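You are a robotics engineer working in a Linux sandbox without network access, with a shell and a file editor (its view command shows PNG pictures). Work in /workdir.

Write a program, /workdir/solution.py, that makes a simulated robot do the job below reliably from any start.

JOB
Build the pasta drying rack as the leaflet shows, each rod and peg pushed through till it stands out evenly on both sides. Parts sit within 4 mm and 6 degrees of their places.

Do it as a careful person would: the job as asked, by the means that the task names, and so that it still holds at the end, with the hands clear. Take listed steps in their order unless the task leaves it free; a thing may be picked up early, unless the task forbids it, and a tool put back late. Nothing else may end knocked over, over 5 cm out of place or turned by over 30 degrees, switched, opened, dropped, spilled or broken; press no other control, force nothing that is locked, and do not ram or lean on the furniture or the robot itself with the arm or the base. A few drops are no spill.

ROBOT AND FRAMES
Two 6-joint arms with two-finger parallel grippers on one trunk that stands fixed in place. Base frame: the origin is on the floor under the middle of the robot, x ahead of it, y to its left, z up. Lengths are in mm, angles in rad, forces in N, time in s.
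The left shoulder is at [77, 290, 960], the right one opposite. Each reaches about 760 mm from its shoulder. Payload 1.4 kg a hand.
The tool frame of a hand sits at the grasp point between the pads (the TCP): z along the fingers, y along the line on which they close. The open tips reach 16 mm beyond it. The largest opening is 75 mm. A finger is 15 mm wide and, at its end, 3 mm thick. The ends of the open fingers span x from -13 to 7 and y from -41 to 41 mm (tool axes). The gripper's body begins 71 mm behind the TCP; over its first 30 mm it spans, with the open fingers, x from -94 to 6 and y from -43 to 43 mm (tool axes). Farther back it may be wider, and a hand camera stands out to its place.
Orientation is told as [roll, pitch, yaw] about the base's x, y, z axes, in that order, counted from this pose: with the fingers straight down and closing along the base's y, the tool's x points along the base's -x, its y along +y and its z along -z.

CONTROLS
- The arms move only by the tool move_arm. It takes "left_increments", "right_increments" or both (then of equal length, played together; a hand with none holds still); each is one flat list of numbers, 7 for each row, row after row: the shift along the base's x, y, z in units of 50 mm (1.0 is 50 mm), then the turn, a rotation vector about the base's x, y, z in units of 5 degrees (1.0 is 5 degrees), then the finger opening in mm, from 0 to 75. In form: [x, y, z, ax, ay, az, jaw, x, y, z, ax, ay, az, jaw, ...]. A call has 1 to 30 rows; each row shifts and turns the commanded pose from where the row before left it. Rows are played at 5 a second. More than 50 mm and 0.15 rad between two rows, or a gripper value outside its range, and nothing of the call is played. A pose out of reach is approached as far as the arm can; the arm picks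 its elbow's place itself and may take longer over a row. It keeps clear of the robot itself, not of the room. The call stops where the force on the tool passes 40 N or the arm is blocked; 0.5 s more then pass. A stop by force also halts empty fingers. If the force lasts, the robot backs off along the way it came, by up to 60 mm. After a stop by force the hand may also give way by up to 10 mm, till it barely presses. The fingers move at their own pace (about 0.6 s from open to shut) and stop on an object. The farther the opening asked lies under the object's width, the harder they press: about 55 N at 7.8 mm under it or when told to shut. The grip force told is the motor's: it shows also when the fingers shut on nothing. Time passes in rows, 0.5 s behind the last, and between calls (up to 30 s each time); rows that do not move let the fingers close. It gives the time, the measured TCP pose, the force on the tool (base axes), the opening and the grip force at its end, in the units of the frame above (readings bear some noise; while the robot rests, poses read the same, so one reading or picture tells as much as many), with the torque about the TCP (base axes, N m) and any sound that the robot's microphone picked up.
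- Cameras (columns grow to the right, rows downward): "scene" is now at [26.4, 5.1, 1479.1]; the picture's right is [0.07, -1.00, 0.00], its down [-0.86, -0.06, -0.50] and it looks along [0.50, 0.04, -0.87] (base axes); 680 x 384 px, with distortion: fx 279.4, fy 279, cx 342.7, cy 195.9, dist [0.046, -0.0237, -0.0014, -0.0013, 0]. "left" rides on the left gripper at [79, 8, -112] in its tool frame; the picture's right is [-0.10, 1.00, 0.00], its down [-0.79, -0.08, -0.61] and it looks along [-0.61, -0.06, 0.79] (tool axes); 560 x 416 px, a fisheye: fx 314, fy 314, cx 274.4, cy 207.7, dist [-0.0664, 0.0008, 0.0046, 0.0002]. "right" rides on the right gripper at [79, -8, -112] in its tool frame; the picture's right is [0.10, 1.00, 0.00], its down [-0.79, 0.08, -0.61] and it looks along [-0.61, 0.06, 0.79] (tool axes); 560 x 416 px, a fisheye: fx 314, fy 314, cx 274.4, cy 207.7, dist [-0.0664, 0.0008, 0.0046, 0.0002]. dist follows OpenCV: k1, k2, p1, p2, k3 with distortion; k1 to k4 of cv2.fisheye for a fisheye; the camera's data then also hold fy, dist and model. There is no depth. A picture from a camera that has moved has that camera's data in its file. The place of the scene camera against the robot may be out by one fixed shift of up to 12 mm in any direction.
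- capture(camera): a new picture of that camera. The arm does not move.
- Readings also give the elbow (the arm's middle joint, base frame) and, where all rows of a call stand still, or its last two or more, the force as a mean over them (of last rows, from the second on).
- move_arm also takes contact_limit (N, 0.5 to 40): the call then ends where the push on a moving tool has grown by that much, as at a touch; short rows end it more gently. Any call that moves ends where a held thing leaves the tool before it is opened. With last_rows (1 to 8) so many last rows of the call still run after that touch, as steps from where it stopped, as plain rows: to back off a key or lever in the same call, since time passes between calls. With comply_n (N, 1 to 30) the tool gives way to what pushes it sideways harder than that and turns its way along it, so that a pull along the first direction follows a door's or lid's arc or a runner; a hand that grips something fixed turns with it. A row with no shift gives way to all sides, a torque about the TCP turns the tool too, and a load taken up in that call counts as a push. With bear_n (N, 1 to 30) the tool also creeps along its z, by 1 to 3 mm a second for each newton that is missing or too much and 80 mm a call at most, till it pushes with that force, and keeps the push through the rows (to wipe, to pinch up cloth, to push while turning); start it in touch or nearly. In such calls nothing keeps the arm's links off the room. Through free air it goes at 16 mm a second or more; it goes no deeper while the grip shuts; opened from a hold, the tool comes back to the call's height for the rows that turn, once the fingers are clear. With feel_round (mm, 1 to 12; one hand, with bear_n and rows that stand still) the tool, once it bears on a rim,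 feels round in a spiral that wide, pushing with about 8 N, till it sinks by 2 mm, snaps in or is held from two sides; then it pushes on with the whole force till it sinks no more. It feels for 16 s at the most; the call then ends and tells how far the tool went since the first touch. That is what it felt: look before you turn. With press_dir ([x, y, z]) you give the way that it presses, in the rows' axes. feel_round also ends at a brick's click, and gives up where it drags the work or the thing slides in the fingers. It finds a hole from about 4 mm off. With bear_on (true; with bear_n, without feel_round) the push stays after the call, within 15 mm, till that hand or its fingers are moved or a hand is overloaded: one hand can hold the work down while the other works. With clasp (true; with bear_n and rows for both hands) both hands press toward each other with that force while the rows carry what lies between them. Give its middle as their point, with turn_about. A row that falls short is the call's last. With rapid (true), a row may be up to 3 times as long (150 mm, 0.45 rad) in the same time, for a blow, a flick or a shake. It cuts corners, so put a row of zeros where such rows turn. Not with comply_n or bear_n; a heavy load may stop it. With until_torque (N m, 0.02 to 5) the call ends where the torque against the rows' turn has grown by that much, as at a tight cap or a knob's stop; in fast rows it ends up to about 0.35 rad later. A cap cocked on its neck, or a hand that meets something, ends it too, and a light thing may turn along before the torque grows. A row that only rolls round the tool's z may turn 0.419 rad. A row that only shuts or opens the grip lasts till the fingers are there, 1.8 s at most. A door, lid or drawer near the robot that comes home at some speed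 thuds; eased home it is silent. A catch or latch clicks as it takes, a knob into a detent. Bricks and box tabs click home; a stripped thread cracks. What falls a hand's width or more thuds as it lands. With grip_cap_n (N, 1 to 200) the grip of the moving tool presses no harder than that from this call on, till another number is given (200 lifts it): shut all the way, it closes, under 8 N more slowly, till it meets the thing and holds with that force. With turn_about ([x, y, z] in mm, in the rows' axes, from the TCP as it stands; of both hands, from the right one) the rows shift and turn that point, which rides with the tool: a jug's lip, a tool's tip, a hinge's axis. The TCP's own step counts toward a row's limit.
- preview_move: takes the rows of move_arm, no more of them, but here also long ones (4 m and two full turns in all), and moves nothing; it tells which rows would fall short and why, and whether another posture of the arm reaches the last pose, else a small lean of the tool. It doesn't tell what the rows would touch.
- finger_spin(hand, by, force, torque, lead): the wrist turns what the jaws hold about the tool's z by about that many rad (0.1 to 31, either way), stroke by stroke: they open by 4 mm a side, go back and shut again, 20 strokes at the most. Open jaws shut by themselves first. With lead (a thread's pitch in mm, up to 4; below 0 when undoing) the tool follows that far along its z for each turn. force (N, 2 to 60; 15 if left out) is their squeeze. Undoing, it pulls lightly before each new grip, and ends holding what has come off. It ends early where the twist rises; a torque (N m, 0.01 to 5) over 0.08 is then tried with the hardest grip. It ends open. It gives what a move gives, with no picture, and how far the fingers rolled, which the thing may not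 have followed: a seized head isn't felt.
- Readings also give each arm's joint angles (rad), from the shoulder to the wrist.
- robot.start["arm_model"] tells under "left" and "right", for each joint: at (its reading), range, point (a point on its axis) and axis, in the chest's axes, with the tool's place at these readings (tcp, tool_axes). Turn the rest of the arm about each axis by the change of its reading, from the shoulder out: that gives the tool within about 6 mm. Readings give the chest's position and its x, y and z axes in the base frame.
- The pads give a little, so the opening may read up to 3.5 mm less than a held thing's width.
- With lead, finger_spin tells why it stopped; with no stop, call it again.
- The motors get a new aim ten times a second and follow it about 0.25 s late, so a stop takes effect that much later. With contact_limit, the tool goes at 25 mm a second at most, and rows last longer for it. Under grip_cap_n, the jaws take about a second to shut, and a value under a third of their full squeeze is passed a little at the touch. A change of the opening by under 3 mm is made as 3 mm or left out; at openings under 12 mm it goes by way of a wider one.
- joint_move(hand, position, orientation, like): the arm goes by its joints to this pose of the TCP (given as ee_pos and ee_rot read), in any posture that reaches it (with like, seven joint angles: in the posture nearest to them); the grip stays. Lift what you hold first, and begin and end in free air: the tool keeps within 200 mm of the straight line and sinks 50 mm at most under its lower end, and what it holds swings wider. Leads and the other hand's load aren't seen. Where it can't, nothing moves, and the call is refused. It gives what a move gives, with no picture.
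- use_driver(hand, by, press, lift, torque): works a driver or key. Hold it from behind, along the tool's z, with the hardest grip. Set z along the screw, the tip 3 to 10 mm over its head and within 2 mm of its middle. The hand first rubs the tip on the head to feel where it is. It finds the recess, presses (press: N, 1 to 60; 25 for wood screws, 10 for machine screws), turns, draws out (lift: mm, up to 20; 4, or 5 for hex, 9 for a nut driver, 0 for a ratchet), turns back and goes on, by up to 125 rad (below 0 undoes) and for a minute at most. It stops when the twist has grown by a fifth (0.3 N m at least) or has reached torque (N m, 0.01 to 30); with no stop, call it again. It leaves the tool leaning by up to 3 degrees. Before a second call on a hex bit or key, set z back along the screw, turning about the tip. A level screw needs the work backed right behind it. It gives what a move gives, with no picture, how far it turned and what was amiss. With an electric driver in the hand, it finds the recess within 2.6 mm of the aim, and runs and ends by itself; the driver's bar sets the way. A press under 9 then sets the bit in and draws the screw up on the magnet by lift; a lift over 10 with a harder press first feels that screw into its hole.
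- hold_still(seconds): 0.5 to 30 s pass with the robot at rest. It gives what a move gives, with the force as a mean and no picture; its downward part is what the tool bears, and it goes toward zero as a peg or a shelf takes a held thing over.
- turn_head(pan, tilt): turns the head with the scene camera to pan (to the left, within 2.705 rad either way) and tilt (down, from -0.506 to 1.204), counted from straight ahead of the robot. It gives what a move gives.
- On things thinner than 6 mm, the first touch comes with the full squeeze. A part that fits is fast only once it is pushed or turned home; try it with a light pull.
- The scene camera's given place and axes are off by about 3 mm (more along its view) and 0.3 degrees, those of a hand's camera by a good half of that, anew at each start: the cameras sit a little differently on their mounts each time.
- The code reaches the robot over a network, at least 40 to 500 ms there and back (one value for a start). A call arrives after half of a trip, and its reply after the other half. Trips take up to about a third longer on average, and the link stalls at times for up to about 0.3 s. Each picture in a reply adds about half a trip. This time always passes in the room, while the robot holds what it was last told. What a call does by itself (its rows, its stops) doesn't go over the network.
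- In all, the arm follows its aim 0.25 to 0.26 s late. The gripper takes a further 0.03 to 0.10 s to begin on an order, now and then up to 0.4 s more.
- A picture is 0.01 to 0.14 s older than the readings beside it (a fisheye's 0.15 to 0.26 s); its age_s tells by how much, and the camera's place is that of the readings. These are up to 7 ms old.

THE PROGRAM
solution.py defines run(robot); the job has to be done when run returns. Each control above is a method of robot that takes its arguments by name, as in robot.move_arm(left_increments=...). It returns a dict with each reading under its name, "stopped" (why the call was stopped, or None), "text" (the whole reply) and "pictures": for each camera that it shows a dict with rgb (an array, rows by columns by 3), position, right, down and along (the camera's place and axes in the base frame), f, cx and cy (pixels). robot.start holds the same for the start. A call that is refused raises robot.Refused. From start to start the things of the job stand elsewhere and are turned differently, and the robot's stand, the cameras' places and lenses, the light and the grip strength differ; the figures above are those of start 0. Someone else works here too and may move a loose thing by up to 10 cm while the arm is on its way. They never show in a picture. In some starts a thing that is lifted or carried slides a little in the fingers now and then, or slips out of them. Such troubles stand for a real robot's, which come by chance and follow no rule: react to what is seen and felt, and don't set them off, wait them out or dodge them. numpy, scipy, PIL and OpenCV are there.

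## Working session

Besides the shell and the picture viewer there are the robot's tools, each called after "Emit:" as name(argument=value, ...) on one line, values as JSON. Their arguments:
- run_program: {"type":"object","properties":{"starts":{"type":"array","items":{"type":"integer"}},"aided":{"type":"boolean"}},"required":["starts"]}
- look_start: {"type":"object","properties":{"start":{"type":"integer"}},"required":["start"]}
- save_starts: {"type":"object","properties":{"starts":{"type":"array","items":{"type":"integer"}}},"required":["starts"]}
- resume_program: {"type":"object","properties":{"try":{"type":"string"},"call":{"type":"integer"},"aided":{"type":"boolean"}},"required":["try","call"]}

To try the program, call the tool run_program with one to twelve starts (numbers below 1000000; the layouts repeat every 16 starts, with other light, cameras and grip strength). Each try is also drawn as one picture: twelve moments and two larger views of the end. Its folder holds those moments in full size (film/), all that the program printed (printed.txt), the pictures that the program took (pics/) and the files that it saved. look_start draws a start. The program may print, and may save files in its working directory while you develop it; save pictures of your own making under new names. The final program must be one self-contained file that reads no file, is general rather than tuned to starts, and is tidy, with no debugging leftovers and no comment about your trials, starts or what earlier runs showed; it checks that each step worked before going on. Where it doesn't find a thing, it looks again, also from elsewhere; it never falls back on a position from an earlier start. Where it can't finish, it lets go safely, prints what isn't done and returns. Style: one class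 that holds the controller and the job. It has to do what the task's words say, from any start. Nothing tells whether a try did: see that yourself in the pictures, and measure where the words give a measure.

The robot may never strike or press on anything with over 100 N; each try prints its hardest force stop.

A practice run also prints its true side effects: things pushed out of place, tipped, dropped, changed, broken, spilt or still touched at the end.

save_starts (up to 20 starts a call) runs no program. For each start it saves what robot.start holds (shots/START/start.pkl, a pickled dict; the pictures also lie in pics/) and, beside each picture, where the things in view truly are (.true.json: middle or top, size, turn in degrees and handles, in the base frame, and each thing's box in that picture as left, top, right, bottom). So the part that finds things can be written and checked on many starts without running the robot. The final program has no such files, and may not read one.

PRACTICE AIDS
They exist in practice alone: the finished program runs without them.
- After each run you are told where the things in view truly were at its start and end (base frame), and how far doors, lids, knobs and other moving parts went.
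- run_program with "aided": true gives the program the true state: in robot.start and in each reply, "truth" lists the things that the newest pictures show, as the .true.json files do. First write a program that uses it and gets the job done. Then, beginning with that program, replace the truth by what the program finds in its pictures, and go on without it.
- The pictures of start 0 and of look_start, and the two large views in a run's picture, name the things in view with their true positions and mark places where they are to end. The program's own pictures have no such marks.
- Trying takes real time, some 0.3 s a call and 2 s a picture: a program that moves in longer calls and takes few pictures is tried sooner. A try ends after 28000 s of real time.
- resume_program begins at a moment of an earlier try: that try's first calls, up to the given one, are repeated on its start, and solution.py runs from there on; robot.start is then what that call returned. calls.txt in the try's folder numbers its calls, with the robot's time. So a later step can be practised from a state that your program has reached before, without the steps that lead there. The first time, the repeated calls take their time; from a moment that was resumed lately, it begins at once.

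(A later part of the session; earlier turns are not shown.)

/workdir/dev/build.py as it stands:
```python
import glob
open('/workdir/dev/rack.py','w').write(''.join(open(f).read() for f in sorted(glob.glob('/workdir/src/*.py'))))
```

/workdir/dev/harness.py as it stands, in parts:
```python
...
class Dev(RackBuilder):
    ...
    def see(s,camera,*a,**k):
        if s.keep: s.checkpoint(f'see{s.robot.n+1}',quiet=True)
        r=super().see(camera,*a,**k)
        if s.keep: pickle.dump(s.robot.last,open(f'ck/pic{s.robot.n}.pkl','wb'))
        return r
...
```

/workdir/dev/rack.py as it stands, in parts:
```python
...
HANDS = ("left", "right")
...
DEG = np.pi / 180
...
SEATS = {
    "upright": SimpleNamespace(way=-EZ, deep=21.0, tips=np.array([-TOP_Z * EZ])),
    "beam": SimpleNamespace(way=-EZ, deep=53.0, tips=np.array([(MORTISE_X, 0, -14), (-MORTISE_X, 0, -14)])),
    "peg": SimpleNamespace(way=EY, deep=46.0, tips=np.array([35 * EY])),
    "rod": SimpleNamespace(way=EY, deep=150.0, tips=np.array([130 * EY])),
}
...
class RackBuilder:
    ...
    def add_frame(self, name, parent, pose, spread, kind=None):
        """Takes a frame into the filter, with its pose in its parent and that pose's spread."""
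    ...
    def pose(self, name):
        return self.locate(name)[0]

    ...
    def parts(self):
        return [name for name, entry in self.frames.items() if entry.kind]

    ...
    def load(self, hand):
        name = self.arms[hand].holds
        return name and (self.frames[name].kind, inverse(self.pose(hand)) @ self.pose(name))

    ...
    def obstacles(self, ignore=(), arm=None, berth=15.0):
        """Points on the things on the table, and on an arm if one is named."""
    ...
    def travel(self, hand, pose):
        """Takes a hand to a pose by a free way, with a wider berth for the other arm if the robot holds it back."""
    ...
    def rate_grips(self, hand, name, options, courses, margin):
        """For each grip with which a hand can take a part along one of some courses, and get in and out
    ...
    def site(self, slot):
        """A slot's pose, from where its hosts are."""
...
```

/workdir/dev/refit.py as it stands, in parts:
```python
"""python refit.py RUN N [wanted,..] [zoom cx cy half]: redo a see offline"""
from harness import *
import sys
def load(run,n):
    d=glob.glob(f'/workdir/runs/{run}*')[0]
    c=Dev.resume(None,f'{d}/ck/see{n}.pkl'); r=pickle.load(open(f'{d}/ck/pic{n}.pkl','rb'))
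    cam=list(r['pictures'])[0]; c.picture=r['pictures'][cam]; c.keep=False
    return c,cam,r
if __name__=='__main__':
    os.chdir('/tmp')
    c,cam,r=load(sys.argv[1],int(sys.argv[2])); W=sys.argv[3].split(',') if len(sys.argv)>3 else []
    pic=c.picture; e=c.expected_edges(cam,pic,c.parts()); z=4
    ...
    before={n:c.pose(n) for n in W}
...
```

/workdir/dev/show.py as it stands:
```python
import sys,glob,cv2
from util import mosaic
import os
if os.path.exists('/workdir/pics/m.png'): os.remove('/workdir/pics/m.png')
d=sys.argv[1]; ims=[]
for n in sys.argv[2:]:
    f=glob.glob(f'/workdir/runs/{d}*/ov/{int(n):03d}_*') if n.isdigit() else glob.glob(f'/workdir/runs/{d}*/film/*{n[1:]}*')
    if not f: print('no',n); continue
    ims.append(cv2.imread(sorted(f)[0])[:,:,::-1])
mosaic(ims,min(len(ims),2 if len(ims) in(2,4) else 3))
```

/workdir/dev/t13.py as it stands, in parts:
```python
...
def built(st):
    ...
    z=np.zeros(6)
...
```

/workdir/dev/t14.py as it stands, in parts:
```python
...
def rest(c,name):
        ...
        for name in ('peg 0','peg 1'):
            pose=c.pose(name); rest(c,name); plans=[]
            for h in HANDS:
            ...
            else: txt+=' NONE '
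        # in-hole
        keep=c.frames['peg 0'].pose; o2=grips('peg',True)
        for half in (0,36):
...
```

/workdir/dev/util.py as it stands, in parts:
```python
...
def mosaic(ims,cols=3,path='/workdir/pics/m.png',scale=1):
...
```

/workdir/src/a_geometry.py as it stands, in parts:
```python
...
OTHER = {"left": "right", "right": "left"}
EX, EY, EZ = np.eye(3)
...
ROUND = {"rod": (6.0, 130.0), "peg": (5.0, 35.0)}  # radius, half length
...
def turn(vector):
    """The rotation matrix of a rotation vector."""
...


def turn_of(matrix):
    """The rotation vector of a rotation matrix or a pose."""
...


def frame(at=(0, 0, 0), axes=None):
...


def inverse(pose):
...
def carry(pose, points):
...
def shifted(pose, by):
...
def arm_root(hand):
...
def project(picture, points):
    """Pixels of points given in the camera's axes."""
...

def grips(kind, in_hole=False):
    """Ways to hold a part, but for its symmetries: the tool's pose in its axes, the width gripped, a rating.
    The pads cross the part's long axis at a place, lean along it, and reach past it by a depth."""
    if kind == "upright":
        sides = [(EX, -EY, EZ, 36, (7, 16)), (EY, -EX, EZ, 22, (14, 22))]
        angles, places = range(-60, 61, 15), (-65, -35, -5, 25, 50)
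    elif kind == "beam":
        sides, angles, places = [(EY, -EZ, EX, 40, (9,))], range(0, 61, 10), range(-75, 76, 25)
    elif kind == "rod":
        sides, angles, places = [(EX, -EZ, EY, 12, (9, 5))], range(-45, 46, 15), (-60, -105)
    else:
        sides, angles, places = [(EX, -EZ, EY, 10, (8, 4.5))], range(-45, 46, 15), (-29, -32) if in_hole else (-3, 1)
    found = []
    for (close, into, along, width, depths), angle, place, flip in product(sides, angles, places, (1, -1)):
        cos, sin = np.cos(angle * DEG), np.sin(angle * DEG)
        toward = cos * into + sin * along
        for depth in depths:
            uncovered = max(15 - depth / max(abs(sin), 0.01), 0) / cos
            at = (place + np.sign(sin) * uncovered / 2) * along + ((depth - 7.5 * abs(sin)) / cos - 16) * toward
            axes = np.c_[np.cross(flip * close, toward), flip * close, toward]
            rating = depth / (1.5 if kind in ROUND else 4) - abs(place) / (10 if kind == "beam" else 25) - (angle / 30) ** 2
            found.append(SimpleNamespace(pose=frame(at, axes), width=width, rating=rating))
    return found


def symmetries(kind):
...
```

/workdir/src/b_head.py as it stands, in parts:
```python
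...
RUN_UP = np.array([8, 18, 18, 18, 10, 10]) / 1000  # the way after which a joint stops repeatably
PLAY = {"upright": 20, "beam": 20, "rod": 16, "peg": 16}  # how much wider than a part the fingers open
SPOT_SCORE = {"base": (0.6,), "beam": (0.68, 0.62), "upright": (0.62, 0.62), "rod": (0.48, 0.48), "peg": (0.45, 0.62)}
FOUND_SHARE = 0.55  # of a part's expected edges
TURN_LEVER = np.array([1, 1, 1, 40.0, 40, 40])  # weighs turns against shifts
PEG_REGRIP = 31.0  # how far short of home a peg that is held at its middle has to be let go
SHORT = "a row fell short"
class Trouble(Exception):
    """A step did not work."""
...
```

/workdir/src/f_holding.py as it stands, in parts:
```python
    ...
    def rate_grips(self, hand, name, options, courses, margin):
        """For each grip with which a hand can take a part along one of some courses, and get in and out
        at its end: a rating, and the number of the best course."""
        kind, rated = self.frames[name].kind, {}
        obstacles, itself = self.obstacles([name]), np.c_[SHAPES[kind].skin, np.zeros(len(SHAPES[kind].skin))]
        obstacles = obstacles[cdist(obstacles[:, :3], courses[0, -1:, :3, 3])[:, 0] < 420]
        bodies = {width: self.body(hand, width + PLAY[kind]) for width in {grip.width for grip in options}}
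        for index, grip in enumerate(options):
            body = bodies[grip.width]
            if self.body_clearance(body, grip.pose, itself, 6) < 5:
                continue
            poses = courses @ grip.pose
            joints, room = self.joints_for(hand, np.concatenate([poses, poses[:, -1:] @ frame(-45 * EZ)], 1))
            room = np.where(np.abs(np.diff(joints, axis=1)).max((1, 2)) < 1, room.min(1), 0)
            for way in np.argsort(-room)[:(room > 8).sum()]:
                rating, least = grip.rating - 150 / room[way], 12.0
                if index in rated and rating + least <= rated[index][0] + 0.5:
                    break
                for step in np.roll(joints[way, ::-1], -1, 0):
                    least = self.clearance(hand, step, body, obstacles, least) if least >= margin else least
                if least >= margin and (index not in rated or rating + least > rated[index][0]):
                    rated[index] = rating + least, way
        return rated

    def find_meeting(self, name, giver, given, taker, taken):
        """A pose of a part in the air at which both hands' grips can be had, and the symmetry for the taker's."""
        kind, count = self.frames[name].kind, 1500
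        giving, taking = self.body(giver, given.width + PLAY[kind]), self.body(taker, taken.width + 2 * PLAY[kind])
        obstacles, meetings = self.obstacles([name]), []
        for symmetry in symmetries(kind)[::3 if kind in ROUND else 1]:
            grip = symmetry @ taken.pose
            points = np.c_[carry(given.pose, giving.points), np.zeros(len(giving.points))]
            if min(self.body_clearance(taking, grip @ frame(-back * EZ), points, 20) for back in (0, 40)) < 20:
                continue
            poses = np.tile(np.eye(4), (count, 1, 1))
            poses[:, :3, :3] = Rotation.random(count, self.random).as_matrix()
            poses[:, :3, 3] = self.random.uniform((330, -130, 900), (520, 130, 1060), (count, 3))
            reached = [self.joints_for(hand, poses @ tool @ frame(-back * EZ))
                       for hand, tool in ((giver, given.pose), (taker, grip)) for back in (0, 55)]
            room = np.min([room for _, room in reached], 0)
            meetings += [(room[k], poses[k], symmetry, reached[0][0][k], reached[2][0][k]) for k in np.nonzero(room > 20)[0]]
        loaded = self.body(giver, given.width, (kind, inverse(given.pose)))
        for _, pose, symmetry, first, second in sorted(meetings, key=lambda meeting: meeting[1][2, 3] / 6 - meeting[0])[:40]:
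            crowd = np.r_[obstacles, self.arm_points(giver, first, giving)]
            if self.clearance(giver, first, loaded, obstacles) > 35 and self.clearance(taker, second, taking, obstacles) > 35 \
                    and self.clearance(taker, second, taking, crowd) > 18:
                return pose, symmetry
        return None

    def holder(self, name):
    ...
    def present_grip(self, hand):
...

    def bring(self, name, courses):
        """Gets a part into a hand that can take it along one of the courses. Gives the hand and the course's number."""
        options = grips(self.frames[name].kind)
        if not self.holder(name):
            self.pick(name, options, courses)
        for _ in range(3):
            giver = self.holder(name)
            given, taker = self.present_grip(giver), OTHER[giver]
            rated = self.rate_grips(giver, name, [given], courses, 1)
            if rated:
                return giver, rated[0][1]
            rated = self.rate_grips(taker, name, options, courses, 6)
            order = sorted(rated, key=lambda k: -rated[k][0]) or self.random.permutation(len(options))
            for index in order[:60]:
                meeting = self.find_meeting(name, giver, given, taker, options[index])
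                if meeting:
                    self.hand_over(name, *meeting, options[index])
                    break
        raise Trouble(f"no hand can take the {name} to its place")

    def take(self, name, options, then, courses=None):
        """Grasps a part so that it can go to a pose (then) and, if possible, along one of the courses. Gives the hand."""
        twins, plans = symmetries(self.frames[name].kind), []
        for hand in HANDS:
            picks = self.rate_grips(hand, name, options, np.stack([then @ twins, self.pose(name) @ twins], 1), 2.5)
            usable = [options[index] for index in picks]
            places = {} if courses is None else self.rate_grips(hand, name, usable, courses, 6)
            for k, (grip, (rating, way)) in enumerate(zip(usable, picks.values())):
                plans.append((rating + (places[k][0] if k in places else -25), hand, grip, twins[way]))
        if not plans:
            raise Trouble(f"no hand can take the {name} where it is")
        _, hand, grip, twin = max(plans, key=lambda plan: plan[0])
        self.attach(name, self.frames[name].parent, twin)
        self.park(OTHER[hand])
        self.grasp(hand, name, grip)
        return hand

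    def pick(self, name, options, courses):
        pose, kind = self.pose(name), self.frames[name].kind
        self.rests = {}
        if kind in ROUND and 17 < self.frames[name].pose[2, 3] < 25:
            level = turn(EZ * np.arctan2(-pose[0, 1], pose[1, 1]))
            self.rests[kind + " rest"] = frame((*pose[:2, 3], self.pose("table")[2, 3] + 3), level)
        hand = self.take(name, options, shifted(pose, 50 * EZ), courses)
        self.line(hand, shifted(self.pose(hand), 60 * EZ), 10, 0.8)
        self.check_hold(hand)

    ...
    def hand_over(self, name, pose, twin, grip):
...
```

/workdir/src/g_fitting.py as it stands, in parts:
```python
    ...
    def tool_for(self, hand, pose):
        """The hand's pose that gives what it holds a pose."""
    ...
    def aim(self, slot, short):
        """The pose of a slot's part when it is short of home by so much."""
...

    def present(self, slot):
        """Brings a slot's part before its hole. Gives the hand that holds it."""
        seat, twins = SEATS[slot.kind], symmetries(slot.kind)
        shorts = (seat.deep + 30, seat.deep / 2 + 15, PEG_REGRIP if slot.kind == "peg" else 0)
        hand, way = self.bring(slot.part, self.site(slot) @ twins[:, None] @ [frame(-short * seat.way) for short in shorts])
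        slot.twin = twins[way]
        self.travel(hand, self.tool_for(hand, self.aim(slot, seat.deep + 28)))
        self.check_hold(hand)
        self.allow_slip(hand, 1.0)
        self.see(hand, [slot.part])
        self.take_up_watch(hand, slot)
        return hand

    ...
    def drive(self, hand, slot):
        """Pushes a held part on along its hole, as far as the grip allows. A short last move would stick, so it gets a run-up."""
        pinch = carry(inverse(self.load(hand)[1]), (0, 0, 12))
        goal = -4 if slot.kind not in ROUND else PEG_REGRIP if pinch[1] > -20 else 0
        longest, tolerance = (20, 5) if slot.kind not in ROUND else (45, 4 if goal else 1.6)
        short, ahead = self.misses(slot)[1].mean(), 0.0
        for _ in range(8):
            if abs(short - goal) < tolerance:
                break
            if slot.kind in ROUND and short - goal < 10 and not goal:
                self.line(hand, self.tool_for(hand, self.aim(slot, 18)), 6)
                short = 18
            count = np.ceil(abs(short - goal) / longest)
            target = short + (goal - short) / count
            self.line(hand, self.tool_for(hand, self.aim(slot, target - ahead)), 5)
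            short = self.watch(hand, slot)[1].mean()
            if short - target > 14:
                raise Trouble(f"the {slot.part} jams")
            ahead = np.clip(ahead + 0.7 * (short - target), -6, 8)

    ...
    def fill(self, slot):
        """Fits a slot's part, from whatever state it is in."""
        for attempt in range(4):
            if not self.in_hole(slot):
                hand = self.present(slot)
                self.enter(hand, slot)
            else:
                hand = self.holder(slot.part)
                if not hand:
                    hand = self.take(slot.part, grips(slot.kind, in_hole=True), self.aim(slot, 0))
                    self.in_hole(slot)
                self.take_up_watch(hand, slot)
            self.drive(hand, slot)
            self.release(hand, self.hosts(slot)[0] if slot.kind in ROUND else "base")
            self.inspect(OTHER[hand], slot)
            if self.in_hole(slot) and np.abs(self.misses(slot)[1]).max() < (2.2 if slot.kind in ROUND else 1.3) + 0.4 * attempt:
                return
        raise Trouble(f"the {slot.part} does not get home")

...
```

```bash
cd /workdir/dev && cat > t15.py <<'EOF'
from t13 import *
for st in range(16):
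    c=built(st); txt='%2d'%st
    for n in ('peg 0','peg 1','rod 0','rod 4'):
        P=c.pose(n); txt+=' %s %4.0f %4.0f yaw%4.0f r=%.0f/%.0f|'%(n,P[0,3],P[1,3],turn_of(P)[2]/DEG,*[np.linalg.norm((P[:3,3]-arm_root(h))[:2]) for h in HANDS])
    print(txt)
EOF
python t15.py; python - <<'EOF'
import cv2,glob
from util import *
import pickle
r=pickle.load(open('/workdir/runs/021_start0/ck/pic160.pkl','rb')) if glob.glob('/workdir/runs/021_start0/ck/pic160.pkl') else None
print(sorted(glob.glob('/workdir/runs/021_start0/ck/pic*')))
ims=[]
for f in sorted(glob.glob('/workdir/runs/021_start0/ck/pic*'))[:2]:
    r=pickle.load(open(f,'rb')); im=list(r['pictures'].values())[0]['rgb'][::-1,::-1]
    ims.append(cv2.resize(np.ascontiguousarray(im[150:416,130:430]),None,fx=2.5,fy=2.5,interpolation=cv2.INTER_CUBIC))
mosaic(ims,2)
EOF
```

```text
 0 peg 0  613 -128 yaw   1 r=699/579| peg 1  653 -128 yaw   1 r=731/617| rod 0  356 -257 yaw  -3 r=631/299| rod 4  508 -265 yaw  -3 r=721/449|
 1 peg 0  619 -314 yaw   1 r=830/559| peg 1  659 -313 yaw   1 r=857/599| rod 0  334 -431 yaw  10 r=781/304| rod 4  484 -404 yaw  10 r=822/437|
 2 peg 0  527 -302 yaw   4 r=762/467| peg 1  567 -300 yaw   4 r=786/507| rod 0  282 -412 yaw   1 r=746/249| rod 4  434 -409 yaw   1 r=802/390|
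 3 peg 0  533 -134 yaw  -3 r=642/501| peg 1  573 -137 yaw  -3 r=674/538| rod 0  279 -211 yaw  -9 r=556/236| rod 4  429 -236 yaw  -9 r=651/375|
 4 peg 0  638 -107 yaw   3 r=707/609| peg 1  678 -105 yaw   3 r=739/648| rod 0  387 -254 yaw  -8 r=643/330| rod 4  537 -275 yaw  -8 r=747/478|
 5 peg 0  545 -218 yaw  -6 r=710/492| peg 1  585 -222 yaw  -6 r=740/531| rod 0  301 -338 yaw   0 r=682/244| rod 4  453 -337 yaw   0 r=748/395|
 6 peg 0  639 -253 yaw  -7 r=801/581| peg 1  678 -257 yaw  -7 r=832/619| rod 0  416 -336 yaw  -2 r=729/358| rod 4  567 -341 yaw  -2 r=817/509|
 7 peg 0  603 -208 yaw -37 r=744/551| peg 1  635 -233 yaw -37 r=784/579| rod 0  329 -322 yaw  13 r=678/270| rod 4  477 -288 yaw  13 r=721/417|
 8 peg 0  660 -319 yaw   0 r=862/600| peg 1  700 -319 yaw   0 r=890/640| rod 0  373 -391 yaw -10 r=759/326| rod 4  522 -418 yaw -10 r=854/477|
 9 peg 0  702 -270 yaw   2 r=859/643| peg 1  742 -268 yaw   2 r=888/683| rod 0  436 -357 yaw   0 r=757/380| rod 4  588 -358 yaw   0 r=844/531|
10 peg 0  622 -337 yaw  -4 r=849/563| peg 1  662 -340 yaw  -4 r=879/603| rod 0  401 -367 yaw   0 r=749/348| rod 4  553 -366 yaw   0 r=829/497|
11 peg 0  610 -112 yaw   1 r=687/581| peg 1  650 -112 yaw   1 r=720/619| rod 0  357 -168 yaw  -4 r=554/325| rod 4  509 -179 yaw  -4 r=657/465|
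12 peg 0  546 -302 yaw  24 r=774/486| peg 1  582 -286 yaw  24 r=785/522| rod 0  312 -333 yaw -15 r=681/254| rod 4  459 -372 yaw -15 r=782/405|
13 peg 0  656 -194 yaw   1 r=774/605| peg 1  696 -193 yaw   1 r=805/645| rod 0  402 -238 yaw  -8 r=638/348| rod 4  553 -259 yaw  -8 r=745/495|
14 peg 0  554  -97 yaw  19 r=634/534| peg 1  592  -84 yaw  19 r=656/574| rod 0  326 -218 yaw  -1 r=582/278| rod 4  478 -220 yaw  -1 r=667/426|
15 peg 0  633  -61 yaw  -2 r=677/621| peg 1  673  -62 yaw  -2 r=712/658| rod 0  382 -212 yaw   7 r=605/334| rod 4  533 -193 yaw   7 r=683/485|
['/workdir/runs/021_start0/ck/pic159.pkl', '/workdir/runs/021_start0/ck/pic162.pkl', '/workdir/runs/021_start0/ck/pic167.pkl', '/workdir/runs/021_start0/ck/pic168.pkl']
```

View /workdir/pics/m.png

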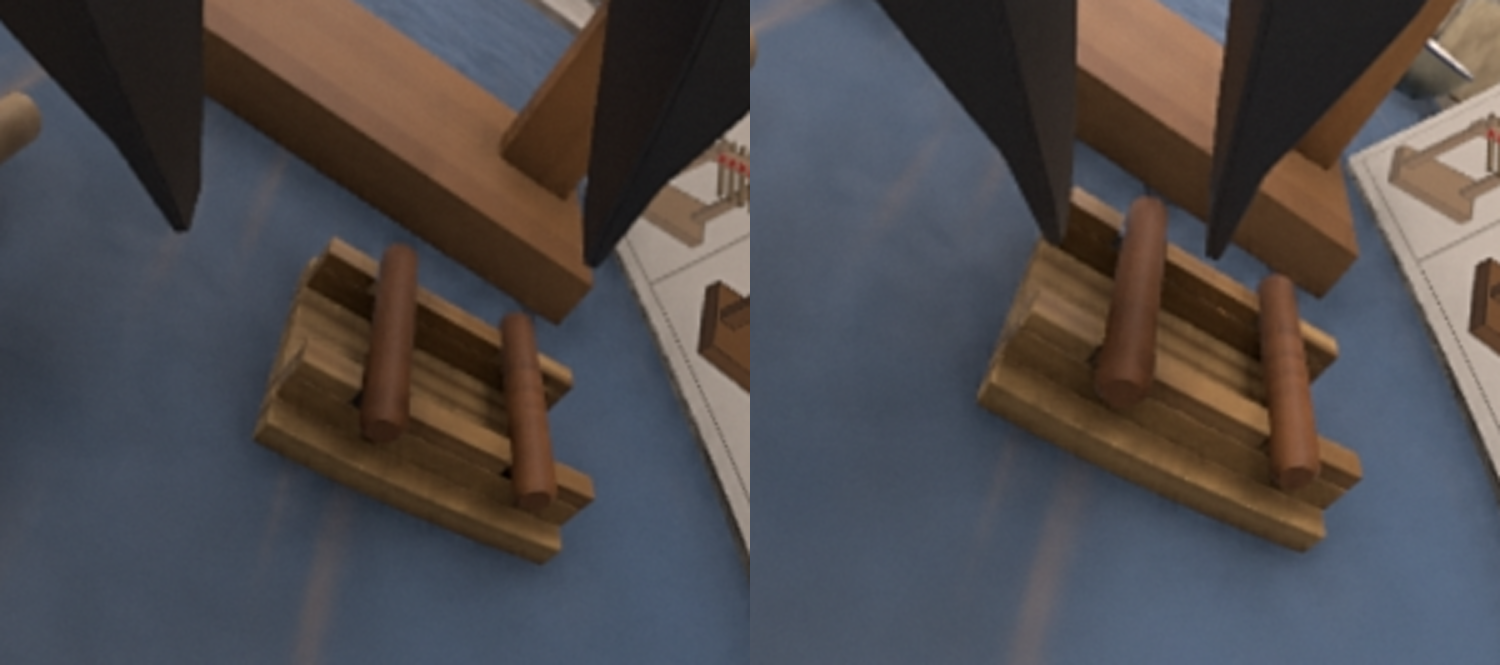

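```bash
cd /workdir/dev && grep -i -A12 'rest' ../shots/0/pics/000_scene.true.json | head -60; python - <<'EOF'
from refit import *
import os
os.chdir('/tmp')
ims=[]
for n in (159,162):
    c,cam,r=load('021',n); c.see(cam,['peg 0'],fresh=False); pic=c.picture
    mid=(c.pose('peg 0')[:3,3]+c.pose('peg 1')[:3,3])/2; print(mid,c.pose('table')[2,3])
    P=c.pose('peg 0'); R=frame(mid,turn(EZ*np.arctan2(-P[0,1],P[1,1]))); z=5
    im=cv2.resize(np.ascontiguousarray(pic['rgb']),None,fx=z,fy=z,interpolation=cv2.INTER_CUBIC)
    def poly(pts,col):
        px=(project(pic,carry(inverse(c.pose(cam+' camera'))@R,pts))+.5)*z-.5
        cv2.polylines(im,[px.round().astype(np.int32)],True,col,1)
    for y in(-22,22):
        poly([(-40,y-4,-5),(40,y-4,-5),(40,y+4,-5),(-40,y+4,-5)],(0,255,0))
    poly([(-40,-34,-15),(40,-34,-15),(40,34,-15),(-40,34,-15)],(255,255,0))
    im=im[::-1,::-1]; ims.append(im[200*z:400*z,210*z:390*z])
mosaic(ims,2,scale=.85)
EOF
```

```text
{"time_s": 0.0, "things": [{"name": "rack base", "centre": [559.0, 46.0, 751.0], "size": [150.0, 280.0, 22.0], "yaw": -95.0, "tilt": 0, "foot_top_z": [740.0, 762.0], "box": [311, 127, 371, 207]}, {"name": "top beam", "centre": [587.0, 208.0, 754.0], "size": [40.0, 270.0, 28.0], "yaw": -92.0, "tilt": 0, "foot_top_z": [740.0, 768.0], "box": [279, 121, 307, 192]}, {"name": "upright", "centre": [537.0, 305.0, 751.0], "size": [22.0, 36.0, 244.0], "yaw": 6.0, "tilt": 90, "foot_top_z": [740.0, 762.0], "box": [251, 165, 269, 200]}, {"name": "locking peg", "centre": [613.0, -128.0, 761.0], "size": [70.0, 10.0, 10.0], "yaw": -89.0, "tilt": 0, "foot_top_z": [756.0, 766.0], "box": [388, 150, 409, 154]}, {"name": "upright", "centre": [534.0, 408.0, 751.0], "size": [22.0, 36.0, 244.0], "yaw": 20.0, "tilt": 90, "foot_top_z": [740.0, 762.0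], "box": [222, 133, 240, 197]}, {"name": "locking peg", "centre": [653.0, -128.0, 761.0], "size": [70.0, 10.0, 10.0], "yaw": -89.0, "tilt": 0, "foot_top_z": [756.0, 766.0], "box": [387, 141, 408, 144]}, {"name": "drying rod", "centre": [356.0, -257.0, 762.0], "size": [260.0, 12.0, 12.0], "yaw": -93.0, "tilt": 0, "foot_top_z": [756.0, 768.0], "box": [400, 220, 497, 234]}, {"name": "drying rod", "centre": [394.0, -259.0, 762.0], "size": [260.0, 12.0, 12.0], "yaw": -93.0, "tilt": 0, "foot_top_z": [756.0, 768.0], "box": [401, 208, 496, 221]}, {"name": "drying rod", "centre": [432.0, -261.0, 762.0], "size": [260.0, 12.0, 12.0], "yaw": -93.0, "tilt": 0, "foot_top_z": [756.0, 768.0], "box": [401, 197, 493, 210]}, {"name": "drying rod", "centre": [470.0, -263.0, 762.0], "size": [260.0, 12.0, 12.0], "yaw": -93.0, "tilt": 0, "foot_top_z": [756.0, 768.0], "box": [401, 185, 492, 198]}, {"name": "drying rod", "centre": [508.0, -265.0, 762.0], "size": [260.0, 12.0, 12.0], "yaw": -93.0, "tilt": 0, "foot_top_z": [756.0, 768.0], "box": [401, 175, 490, 188]}, {"name": "rod rest", "centre": [432.0, -261.0, 751.0], "size": [164.0, 190.0, 22.0], "yaw": -93.0, "tilt": 0, "foot_top_z": [740.0, 762.0], "box": [416, 174, 477, 240]}]}
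[ 635.41 -129.45  761.08] 739.9041844731621
[ 635.49 -129.52  761.05] 739.901338357845
```

View /workdir/pics/m.png

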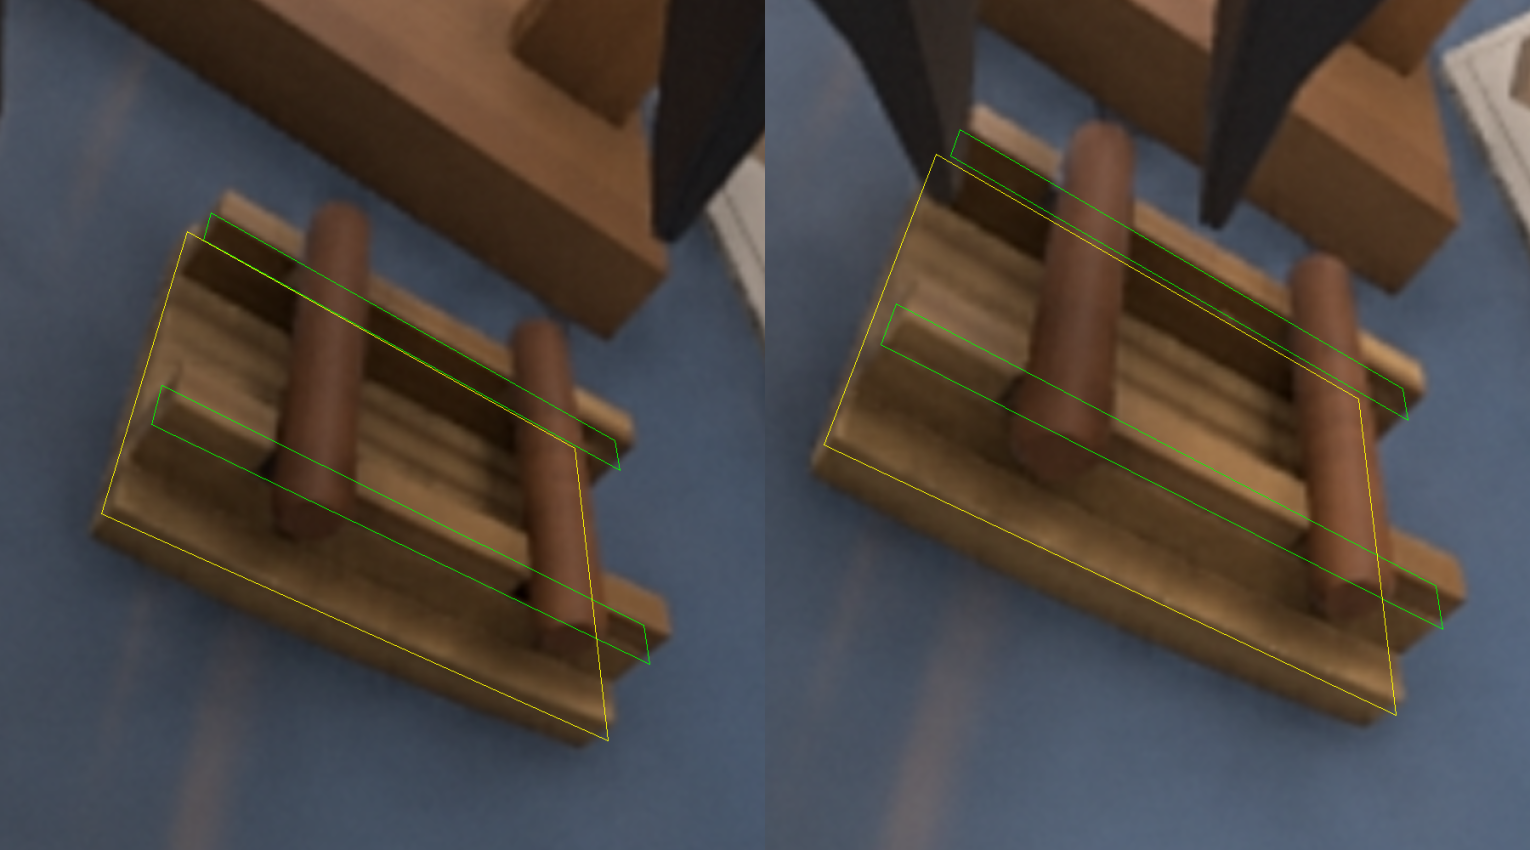

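```bash
cd /workdir && python - <<'EOF'
p='src/a_geometry.py'; s=open(p).read()
s=s.replace("[(EX, -EZ, EY, 10, (8, 4.5))], range(-45, 46, 15), (-29, -32) if in_hole else (-3, 1)","[(EX, -EZ, EY, 10, (8, 5))], range(-40, 41, 10), (-29, -32) if in_hole else (-3, 1)")
s=s.replace('"rod": 16, "peg": 16}','"rod": 16, "peg": 12}')
open(p,'w').write(s)
p='src/b_head.py'; s=open(p).read()
s=s.replace("PEG_REGRIP = 31.0","PEG_REGRIP = 32.0")
open(p,'w').write(s)
p='dev/t14.py'; s=open(p).read()
s=s.replace("pose=c.pose(name); rest(c,name); plans=[]","pose=c.pose(name); rest(c,name); plans=[]; c.frames['peg 0'].kind='peg' if name=='peg 0' else None")
s=s.replace("        # in-hole\n","        c.frames['peg 0'].kind='peg'\n")
open(p,'w').write(s)
EOF
grep -n 'PLAY = ' src/*.py; python dev/build.py; cd dev;
(python t14.py 0 1 4 6 > /tmp/a.txt &  python t14.py 8 9 13 15 > /tmp/b.txt; wait); cat /tmp/a.txt /tmp/b.txt
```

```text
src/b_head.py:4:JOINT_PLAY = np.array([0.0005, 0.0007, 0.0007, 0.0015, 0.0015, 0.0015])
src/b_head.py:8:PLAY = {"upright": 20, "beam": 20, "rod": 16, "peg": 16}  # how much wider than a part the fingers open
 0  5 r(a 40 f-1 d0 p1)  5  2 r(a 30 f-1 d1 p-0)  4 in:4/11 in:12/0 | 21 r(a 40 f-1 d0 p1) 12 16 r(a 20 f-1 d2 p-3) 10 in:20/23 in:29/8 |
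 1 16 r(a 20 f-1 d2 p-3)  9  9 r(a 20 f-1 d2 p-3)  8 in:0/21 in:11/8 | 28 r(a 30 f-1 d1 p-0) 14 15 r(a-20 f 1 d2 p-3) 12 in:14/25 in:29/17 |
 4  3 r(a 30 f-1 d1 p-0)  6  2 r(a 30 f-1 d1 p-0)  3 in:6/12 in:23/4 | 19 r(a-30 f 1 d4 p-4) 12 11 r(a-30 f 1 d1 p-6) 11 in:12/29 in:20/17 |
 6  3 r(a 30 f-1 d1 p-0)  6  1 r(a 30 f-1 d1 p-0)  4 in:0/11 in:11/6 | 20 r(a-30 f 1 d4 p-4) 13 12 r(a-30 f 1 d1 p-6) 12 in:5/35 in:22/24 |
 8  4 r(a 20 f-1 d2 p-3)  7  3 r(a 20 f-1 d2 p-3)  2 in:0/17 in:11/4 | 17 r(a-30 f 1 d4 p-4) 12 12 r(a-30 f 1 d1 p-6) 11 in:11/29 in:25/17 |
 9  2 r(a 20 f-1 d2 p-3) -3 NONE  in:0/12 in:11/2 | 11 r(a-30 f 1 d1 p-6) 10  3 r(a 10 f-1 d4 p-3)  3 in:12/28 in:28/16 |
13  2 r(a 30 f-1 d1 p-0)  4  1 r(a 30 f-1 d1 p-0) -1 in:0/11 in:11/0 | 20 r(a 20 f-1 d2 p-3) 11 12 r(a-30 f 1 d1 p-6)  9 in:15/28 in:29/14 |
15  2 r(a 40 f-1 d0 p1)  3  1 r(a 30 f-1 d1 p-0) -3 in:6/11 in:14/0 | 12 r(a 40 f-1 d0 p1)  9  7 r(a-30 f 1 d1 p-6)  5 in:24/21 in:33/5 |
```

```bash
cd /workdir && sed -i 's/"rod": 16, "peg": 16}/"rod": 16, "peg": 12}/' src/b_head.py; python dev/build.py; cd dev;
(python t14.py 0 1 4 6 > /tmp/a.txt &  python t14.py 8 9 13 15 > /tmp/b.txt; wait); cat /tmp/a.txt /tmp/b.txt
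cat > t16.py <<'EOF'
from t13 import *
def desc(g): return '(a%3.0f f%2d d%.0f p%.0f)'%(np.arcsin(g.pose[1,2])/DEG,np.sign(g.pose[1,0]),-(g.pose[2,3]+16*g.pose[2,2]),g.pose[1,3]+14*g.pose[1,2])
def rest(c,name):
    pose=c.pose(name); level = turn(EZ * np.arctan2(-pose[0, 1], pose[1, 1]))
    c.rests={name.split()[0]+" rest":frame((*pose[:2, 3], 743), level)}
for st in map(int,sys.argv[1:]):
    c=built(st); B=c.pose('base'); txt='%2d'%st
    for k in(0,1): c.add_frame(f'peg {k}','base',frame(((112,-112)[k],0,215.6)),np.zeros(6),'peg')
    opts=grips('rod'); twins=symmetries('rod')
    order=sorted([n for n in c.parts() if n.startswith('rod')],key=lambda n:c.pose(n)[0,3]*SIGN) if (SIGN:=1) else 0
    for slot,name in zip(c.slots[5:],order):
        slot.part=name; seat=SEATS['rod']; rest(c,name); t=time.time()
        courses=c.site(slot) @ twins[:, None] @ [frame(-short * seat.way) for short in (180,90,0)]
        places={h:c.rate_grips(h,name,opts,courses,6) for h in HANDS}
        pose=c.pose(name); plans=[]; np_=0
        for h in HANDS:
            picks=c.rate_grips(h,name,opts,np.stack([shifted(pose,50*EZ)@twins,pose@twins],1),2.5); np_+=len(picks)
            plans+=[(picks[k][0]+places[h][k][0],h,k) for k in picks if k in places[h]]
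        if plans: r,h,k=max(plans); txt+=' %2d %s%s%3.0f'%(len(plans),h[0],desc(opts[k]),r)
        else: txt+=' NONE %d %d/%d'%(np_,len(places['left']),len(places['right']))
        c.add_frame(name,'beam',frame((slot.x,0,0)),np.zeros(6),'rod')
    print(txt,'%.0fs'%(time.time()-t),flush=True)
EOF
(python t16.py 0 1 2 3 4 5 6 7 > /tmp/a.txt &  python t16.py 8 9 10 11 12 13 14 15 > /tmp/b.txt; wait); cat /tmp/a.txt /tmp/b.txt
```

```text
 0  6 r(a 30 f-1 d1 p-0)  7  2 r(a 30 f-1 d1 p-0)  5 in:4/15 in:16/0 | 23 r(a 20 f-1 d5 p-2) 13 17 r(a 30 f-1 d4 p2) 11 in:19/22 in:27/9 |
 1 18 r(a 20 f-1 d5 p-2) 13 14 r(a 10 f-1 d4 p-3) 10 in:0/24 in:13/9 | 27 r(a-20 f 1 d5 p-4) 15 23 r(a-20 f 1 d5 p-4) 15 in:15/23 in:27/16 |
 4  5 r(a 30 f-1 d1 p-0)  7  2 r(a 30 f-1 d1 p-0)  3 in:7/16 in:25/4 | 22 r(a-20 f 1 d5 p-4) 13 16 r(a-30 f 1 d1 p-6) 10 in:12/28 in:19/16 |
 6  4 r(a  0 f 1 d5 p1)  8  1 r(a 30 f-1 d1 p-0)  5 in:0/15 in:14/6 | 24 r(a-20 f 1 d5 p-4) 15 18 r(a-20 f 1 d5 p-4) 13 in:7/33 in:22/21 |
 8  8 r(a 20 f-1 d2 p-3)  9  4 r(a 10 f-1 d4 p-3)  6 in:0/21 in:13/4 | 23 r(a-20 f 1 d5 p-4) 14 16 r(a 10 f-1 d4 p-3) 11 in:12/29 in:22/16 |
 9  2 r(a 20 f-1 d2 p-3) -2 NONE  in:0/16 in:15/2 | 15 r(a 10 f-1 d4 p-3) 10  3 r(a 10 f-1 d4 p-3)  4 in:13/28 in:26/16 |
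13  3 r(a 30 f-1 d1 p-0)  6  1 r(a 30 f-1 d1 p-0)  1 in:0/15 in:15/0 | 24 r(a-20 f 1 d5 p-4) 11 18 r(a 10 f-1 d4 p-3)  9 in:15/27 in:27/14 |
15  2 r(a 30 f-1 d1 p-0)  5  1 r(a 30 f-1 d1 p-0)  1 in:6/15 in:18/0 | 13 r(a 30 f-1 d4 p2) 10 11 r(a 40 f-1 d0 p5)  7 in:21/21 in:31/7 |
 0 28 r(a 15 f 1 d7 p-104) 23 30 r(a 15 f 1 d7 p-104) 22 26 r(a 15 f 1 d7 p-104) 23 23 r(a 15 f 1 d7 p-104) 23 29 r(a  0 f 1 d9 p-105) 21 3s
 1 26 r(a 15 f 1 d7 p-104) 23 27 r(a 15 f-1 d7 p-59) 22 27 r(a 15 f-1 d7 p-59) 22 24 r(a 15 f-1 d7 p-59) 22 19 r(a 15 f-1 d7 p-104) 19 2s
 2 31 r(a  0 f 1 d9 p-105) 24 29 r(a  0 f 1 d9 p-105) 24 27 r(a 15 f 1 d7 p-104) 24 26 r(a  0 f 1 d9 p-105) 23 21 r(a-15 f 1 d7 p-106) 24 2s
 3 25 r(a 15 f-1 d7 p-104) 22 21 r(a 15 f-1 d7 p-104) 22 17 r(a 15 f-1 d7 p-104) 22 13 r(a 15 f-1 d7 p-104) 22 12 r(a 15 f-1 d7 p-104) 22 2s
 4 33 r(a 15 f 1 d7 p-104) 24 30 r(a 15 f 1 d7 p-104) 23 28 r(a 15 f 1 d7 p-104) 23 27 r(a 15 f 1 d7 p-104) 23 26 r(a  0 f 1 d9 p-105) 23 2s
 5 33 r(a  0 f 1 d9 p-105) 24 26 r(a  0 f 1 d9 p-105) 25 27 r(a  0 f 1 d9 p-105) 25 29 r(a  0 f 1 d9 p-105) 25 18 r(a  0 f 1 d9 p-105) 25 2s
 6 23 r(a  0 f 1 d9 p-105) 24 23 r(a  0 f 1 d9 p-105) 24 23 r(a  0 f 1 d9 p-105) 24 24 r(a  0 f 1 d9 p-105) 24 20 r(a-15 f 1 d7 p-106) 23 3s
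 7 26 r(a 15 f 1 d7 p-104) 23 25 r(a 15 f-1 d7 p-59) 22 24 r(a 15 f-1 d7 p-59) 22 23 r(a 15 f-1 d7 p-104) 22 13 r(a 15 f-1 d7 p-104) 19 3s
 8 25 r(a 15 f 1 d7 p-104) 24 22 r(a 15 f 1 d7 p-104) 23 25 r(a 15 f 1 d7 p-104) 23 18 r(a 15 f 1 d7 p-104) 22 20 r(a  0 f 1 d9 p-105) 21 3s
 9 23 r(a 15 f 1 d7 p-104) 24 22 r(a 15 f 1 d7 p-104) 23 20 r(a 15 f 1 d7 p-104) 23 19 r(a 15 f 1 d7 p-104) 20 17 r(a  0 f 1 d9 p-105) 19 2s
10 26 r(a  0 f 1 d9 p-105) 24 22 r(a  0 f 1 d9 p-105) 24 25 r(a  0 f 1 d9 p-105) 23 22 r(a  0 f 1 d9 p-105) 22 16 r(a-15 f 1 d7 p-106) 22 2s
11 35 r(a 15 f 1 d7 p-104) 23 26 r(a 15 f 1 d7 p-104) 22 25 r(a 15 f 1 d7 p-104) 23 26 r(a 15 f 1 d7 p-104) 23 24 r(a 15 f-1 d7 p-104) 22 3s
12 28 r(a  0 f 1 d9 p-105) 25 26 r(a  0 f 1 d9 p-105) 25 27 r(a  0 f 1 d9 p-105) 25 28 r(a  0 f 1 d9 p-105) 25 20 r(a  0 f 1 d9 p-105) 25 2s
13 35 r(a 15 f 1 d7 p-104) 23 31 r(a 15 f 1 d7 p-104) 23 22 r(a 15 f 1 d7 p-104) 23 22 r(a 15 f 1 d7 p-104) 23 24 r(a  0 f 1 d9 p-105) 23 3s
14 30 r(a 15 f 1 d7 p-104) 23 32 r(a 15 f-1 d7 p-104) 22 30 r(a 15 f-1 d7 p-104) 22 24 r(a 15 f-1 d7 p-104) 22 18 r(a 15 f-1 d7 p-104) 22 3s
15 29 r(a 15 f 1 d7 p-104) 23 31 l(a 30 f-1 d5 p-103) 21 28 r(a 15 f 1 d7 p-104) 23 27 r(a 15 f 1 d7 p-104) 22 22 r(a  0 f 1 d9 p-105) 21 3s
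```

```bash
cd /workdir && python - <<'EOF'
def sub(p,a,b,n=1):
    s=open(p).read(); assert s.count(a)>=1,(p,a); open(p,'w').write(s.replace(a,b))
A='src/a_geometry.py'; F='src/f_holding.py'; G='src/g_fitting.py'
sub(A,"def grips(kind, in_hole=False):","def grips(kind, by_end=False):")
sub(A,"(-29, -32) if in_hole else (-3, 1)","(-29, -32) if by_end else (-3, 1)")
sub(A,"range(-45, 46, 15), (-60, -105)","range(-45, 46, 15), (-50, -105)")
sub(F,"[:(room > 8).sum()]","[:(room > 5 + min(margin, 3)).sum()]")
sub(F,"""        obstacles, meetings = self.obstacles([name]), []
""","""        obstacles, meetings, apart = self.obstacles([name]), [], 9 if kind == "peg" else 20
""")
sub(F,"for back in (0, 40)) < 20:","for back in (0, 40)) < apart:")
sub(F,"taking, crowd) > 18:","taking, crowd) > apart - 2:")
s=open(F).read()
a=s.index("    def bring("); b=s.index("    def take(")
s=s[:a]+s[b:]
s=s.replace("self.rate_grips(hand, name, usable, courses, 6)","self.rate_grips(hand, name, usable, courses, MARGIN[kind])")
s=s.replace("""        twins, plans = symmetries(self.frames[name].kind), []
        for hand in HANDS:
            picks = self.rate_grips(hand, name, options, np.stack([then @ twins, self.pose(name) @ twins], 1), 2.5)
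""","""        kind, plans = self.frames[name].kind, []
        twins = symmetries(kind)
        for margin, hand in product((2.5, 0.0), HANDS):
            if plans and not margin:
                break
            picks = self.rate_grips(hand, name, options, np.stack([then @ twins, self.pose(name) @ twins], 1), margin)
""")
open(F,'w').write(s)
sub('src/b_head.py',"SPOT_SCORE =","MARGIN = {\"upright\": 6, \"beam\": 6, \"rod\": 6, \"peg\": 2.5}  # the least room for the fingers at a part's place\nSPOT_SCORE =")
s=open(G).read()
a=s.index("    def present("); b=s.index("        self.travel(hand, self.tool_for(hand, self.aim(slot, seat.deep + 28)))")
s=s[:a]+'''    def courses(self, slot, stop=0.0):
        """For each symmetry of a slot's part, poses on its way in till it is short of home by a stop."""
        seat = SEATS[slot.kind]
        steps = [frame(-short * seat.way) for short in (seat.deep + 30, seat.deep / 2 + 15, stop)]
        return self.site(slot) @ symmetries(slot.kind)[:, None] @ steps

    def stop(self, slot):
        """How far short of home a slot's part has to be let go: a peg that is held at its middle needs a new grip."""
        hand = self.holder(slot.part)
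        by_end = hand and carry(self.present_grip(hand).pose, 12 * EZ)[1] < -20
        return PEG_REGRIP if slot.kind == "peg" and not by_end else 0.0

    def bring(self, slot):
        """Gets a slot's part into a hand that can take it to its place. Gives that hand."""
        name, options = slot.part, grips(slot.kind, by_end=True)
        if not self.holder(name):
            self.pick(name, self.courses(slot, self.stop(slot)))
        for _ in range(3):
            giver = self.holder(name)
            given, taker = self.present_grip(giver), OTHER[giver]
            rated = self.rate_grips(giver, name, [given], self.courses(slot, self.stop(slot)), MARGIN[slot.kind] - 5)
            if rated:
                slot.twin = symmetries(slot.kind)[rated[0][1]]
                return giver
            rated = self.rate_grips(taker, name, options, self.courses(slot), MARGIN[slot.kind])
            order = sorted(rated, key=lambda k: -rated[k][0]) or self.random.permutation(len(options))
            for index in order[:60]:
                meeting = self.find_meeting(name, giver, given, taker, options[index])
                if meeting:
                    self.hand_over(name, *meeting, options[index])
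                    break
        raise Trouble(f"no hand can take the {name} to its place")

    def present(self, slot):
        """Brings a slot's part before its hole. Gives the hand that holds it."""
        seat, hand = SEATS[slot.kind], self.bring(slot)
'''+s[b:]
s=s.replace("""        pinch = carry(inverse(self.load(hand)[1]), (0, 0, 12))
        goal = -4 if slot.kind not in ROUND else PEG_REGRIP if pinch[1] > -20 else 0
""","""        goal = self.stop(slot) if slot.kind in ROUND else -4
""")
s=s.replace("grips(slot.kind, in_hole=True)","grips(slot.kind, by_end=True)")
open(G,'w').write(s)
sub(F,"def pick(self, name, options, courses):","def pick(self, name, courses):")
sub(F,"hand = self.take(name, options, shifted(pose, 50 * EZ), courses)","hand = self.take(name, grips(kind), shifted(pose, 50 * EZ), courses)")
EOF
python dev/build.py
```

```text
(no output)
```

Emit:
resume_program(try="017_start0", call=156, aided=true)

```text
start 0: the program ran to its end; ended at 428 s after 41 calls; force stops 0; side effects: none; picture: runs/022_start0/film.png
truly, at the start (base frame, mm): rack base middle [559.0, 46.0, 751.0], turned -95.0 degrees; top beam middle [587.0, 208.0, 754.0], turned -92.0 degrees; upright middle [537.0, 305.0, 751.0], turned 6.0 degrees; locking peg middle [613.0, -128.0, 761.0], turned -89.0 degrees; upright middle [534.0, 408.0, 751.0], turned 20.0 degrees; locking peg middle [653.0, -128.0, 761.0], turned -89.0 degrees; drying rod middle [356.0, -257.0, 762.0], turned -93.0 degrees; drying rod middle [394.0, -259.0, 762.0], turned -93.0 degrees; drying rod middle [432.0, -261.0, 762.0], turned -93.0 degrees; drying rod middle [470.0, -263.0, 762.0], turned -93.0 degrees; drying rod middle [508.0, -265.0, 762.0], turned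 -93.0 degrees; rod rest middle [432.0, -261.0, 751.0], turned -93.0 degrees
truly, at the end (base frame, mm): rack base middle [559.0, 46.0, 751.0], turned -95.0 degrees; top beam middle [559.0, 46.0, 946.0], turned -95.0 degrees; upright middle [447.0, 56.0, 864.0], turned -95.0 degrees; locking peg middle [668.0, 3.0, 964.0], turned -95.0 degrees; upright middle [670.0, 37.0, 864.0], turned -95.0 degrees; locking peg middle [651.0, -128.0, 761.0], turned -89.0 degrees; drying rod middle [356.0, -257.0, 762.0], turned -93.0 degrees; drying rod middle [394.0, -259.0, 762.0], turned -93.0 degrees; drying rod middle [432.0, -261.0, 762.0], turned -93.0 degrees; drying rod middle [470.0, -263.0, 762.0], turned -93.0 degrees; drying rod middle [508.0, -265.0, 762.0], turned -93.0 degrees; peg rest middle [630.0, -129.0, 750.0], turned -89.0 degrees; leaflet middle [855.0, -62.0, 873.0], turned -83.0 degrees; rod rest middle [432.0, -261.0, 751.0], turned -93.0 degrees
[156] tip peg 0 [ -45.7  -126.57 -206.21] [ 0.3  -0.01  5.26] [1.96 1.83 1.59]
[159] see right bae:1.00/541 up0:0.59/108 ro4:0.80/73 pe0:0.70/138 pe1:0.78/140
[162] grasp peg 0 25 [-0.39  0.75 -0.61  0.   -0.    0.  ]
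[163] grasp peg 0 0 [-0.29  1.87  1.34 -0.01 -0.    0.01]
[164] closed peg 0 8.3 54.7
[170] sight ['peg 0', 'upright 0'] [] [0.39 1.02 0.53]
[172] sight ['peg 0', 'upright 0'] [] [0.31 0.66 0.47]
[174] sight ['peg 0', 'upright 0'] [] [0.29 0.61 0.45]
[177] tip peg 0 [ 4.47 -3.66  0.94] [ 0.28 -0.6  -0.42] [0.3  0.72 0.37]
[180] tip peg 0 [0.57 1.03 0.18] [-0.15 -0.1   0.11] [0.29 0.72 0.33]
[183] tip peg 0 [ 0.23 11.54  0.25] [-0.19 -0.13 -0.04] [0.31 0.87 0.63]
[183] tip peg 0 [ 0.23 11.54  0.25] [-0.19 -0.13 -0.04] [0.31 0.87 0.63]
[186] see left bem:0.91/441 up0:0.91/516 pe0:0.06/79
[186] inspect peg 0 ['peg 0'] [ 0.06 78.54 -5.16]
[188] see left bem:0.95/412 up0:0.91/705 pe0:0.54/79
[188] inspect peg 0 ['peg 0'] [ 0.54 79.2   1.86]
[190] see left bem:0.98/675 up0:0.86/538 pe0:0.36/102
[190] inspect peg 0 ['peg 0'] [  0.36 102.35   3.12]
[192] see left bem:0.95/428 up0:0.64/92
[192] inspect peg 0 [] [  1.   147.33   7.33]
[194] inspect peg 0 [] [  1.   129.15   4.22]
TROUBLE cannot see whether the peg 0 is in its place 21.4 [[  0.07  -1.    -0.05   3.03]
 [ -0.76  -0.09   0.64 -38.39]
 [ -0.65  -0.    -0.76  44.44]
 [  0.     0.     0.     1.  ]]
[196] see right bae:0.99/527 up0:0.90/620 pe0:0.66/102
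[197] see left up0:0.67/216
real 60 s
```

```bash
cd /workdir/dev && python show.py 022 176 177 186 188 192 194
```

```text
(no output)
```

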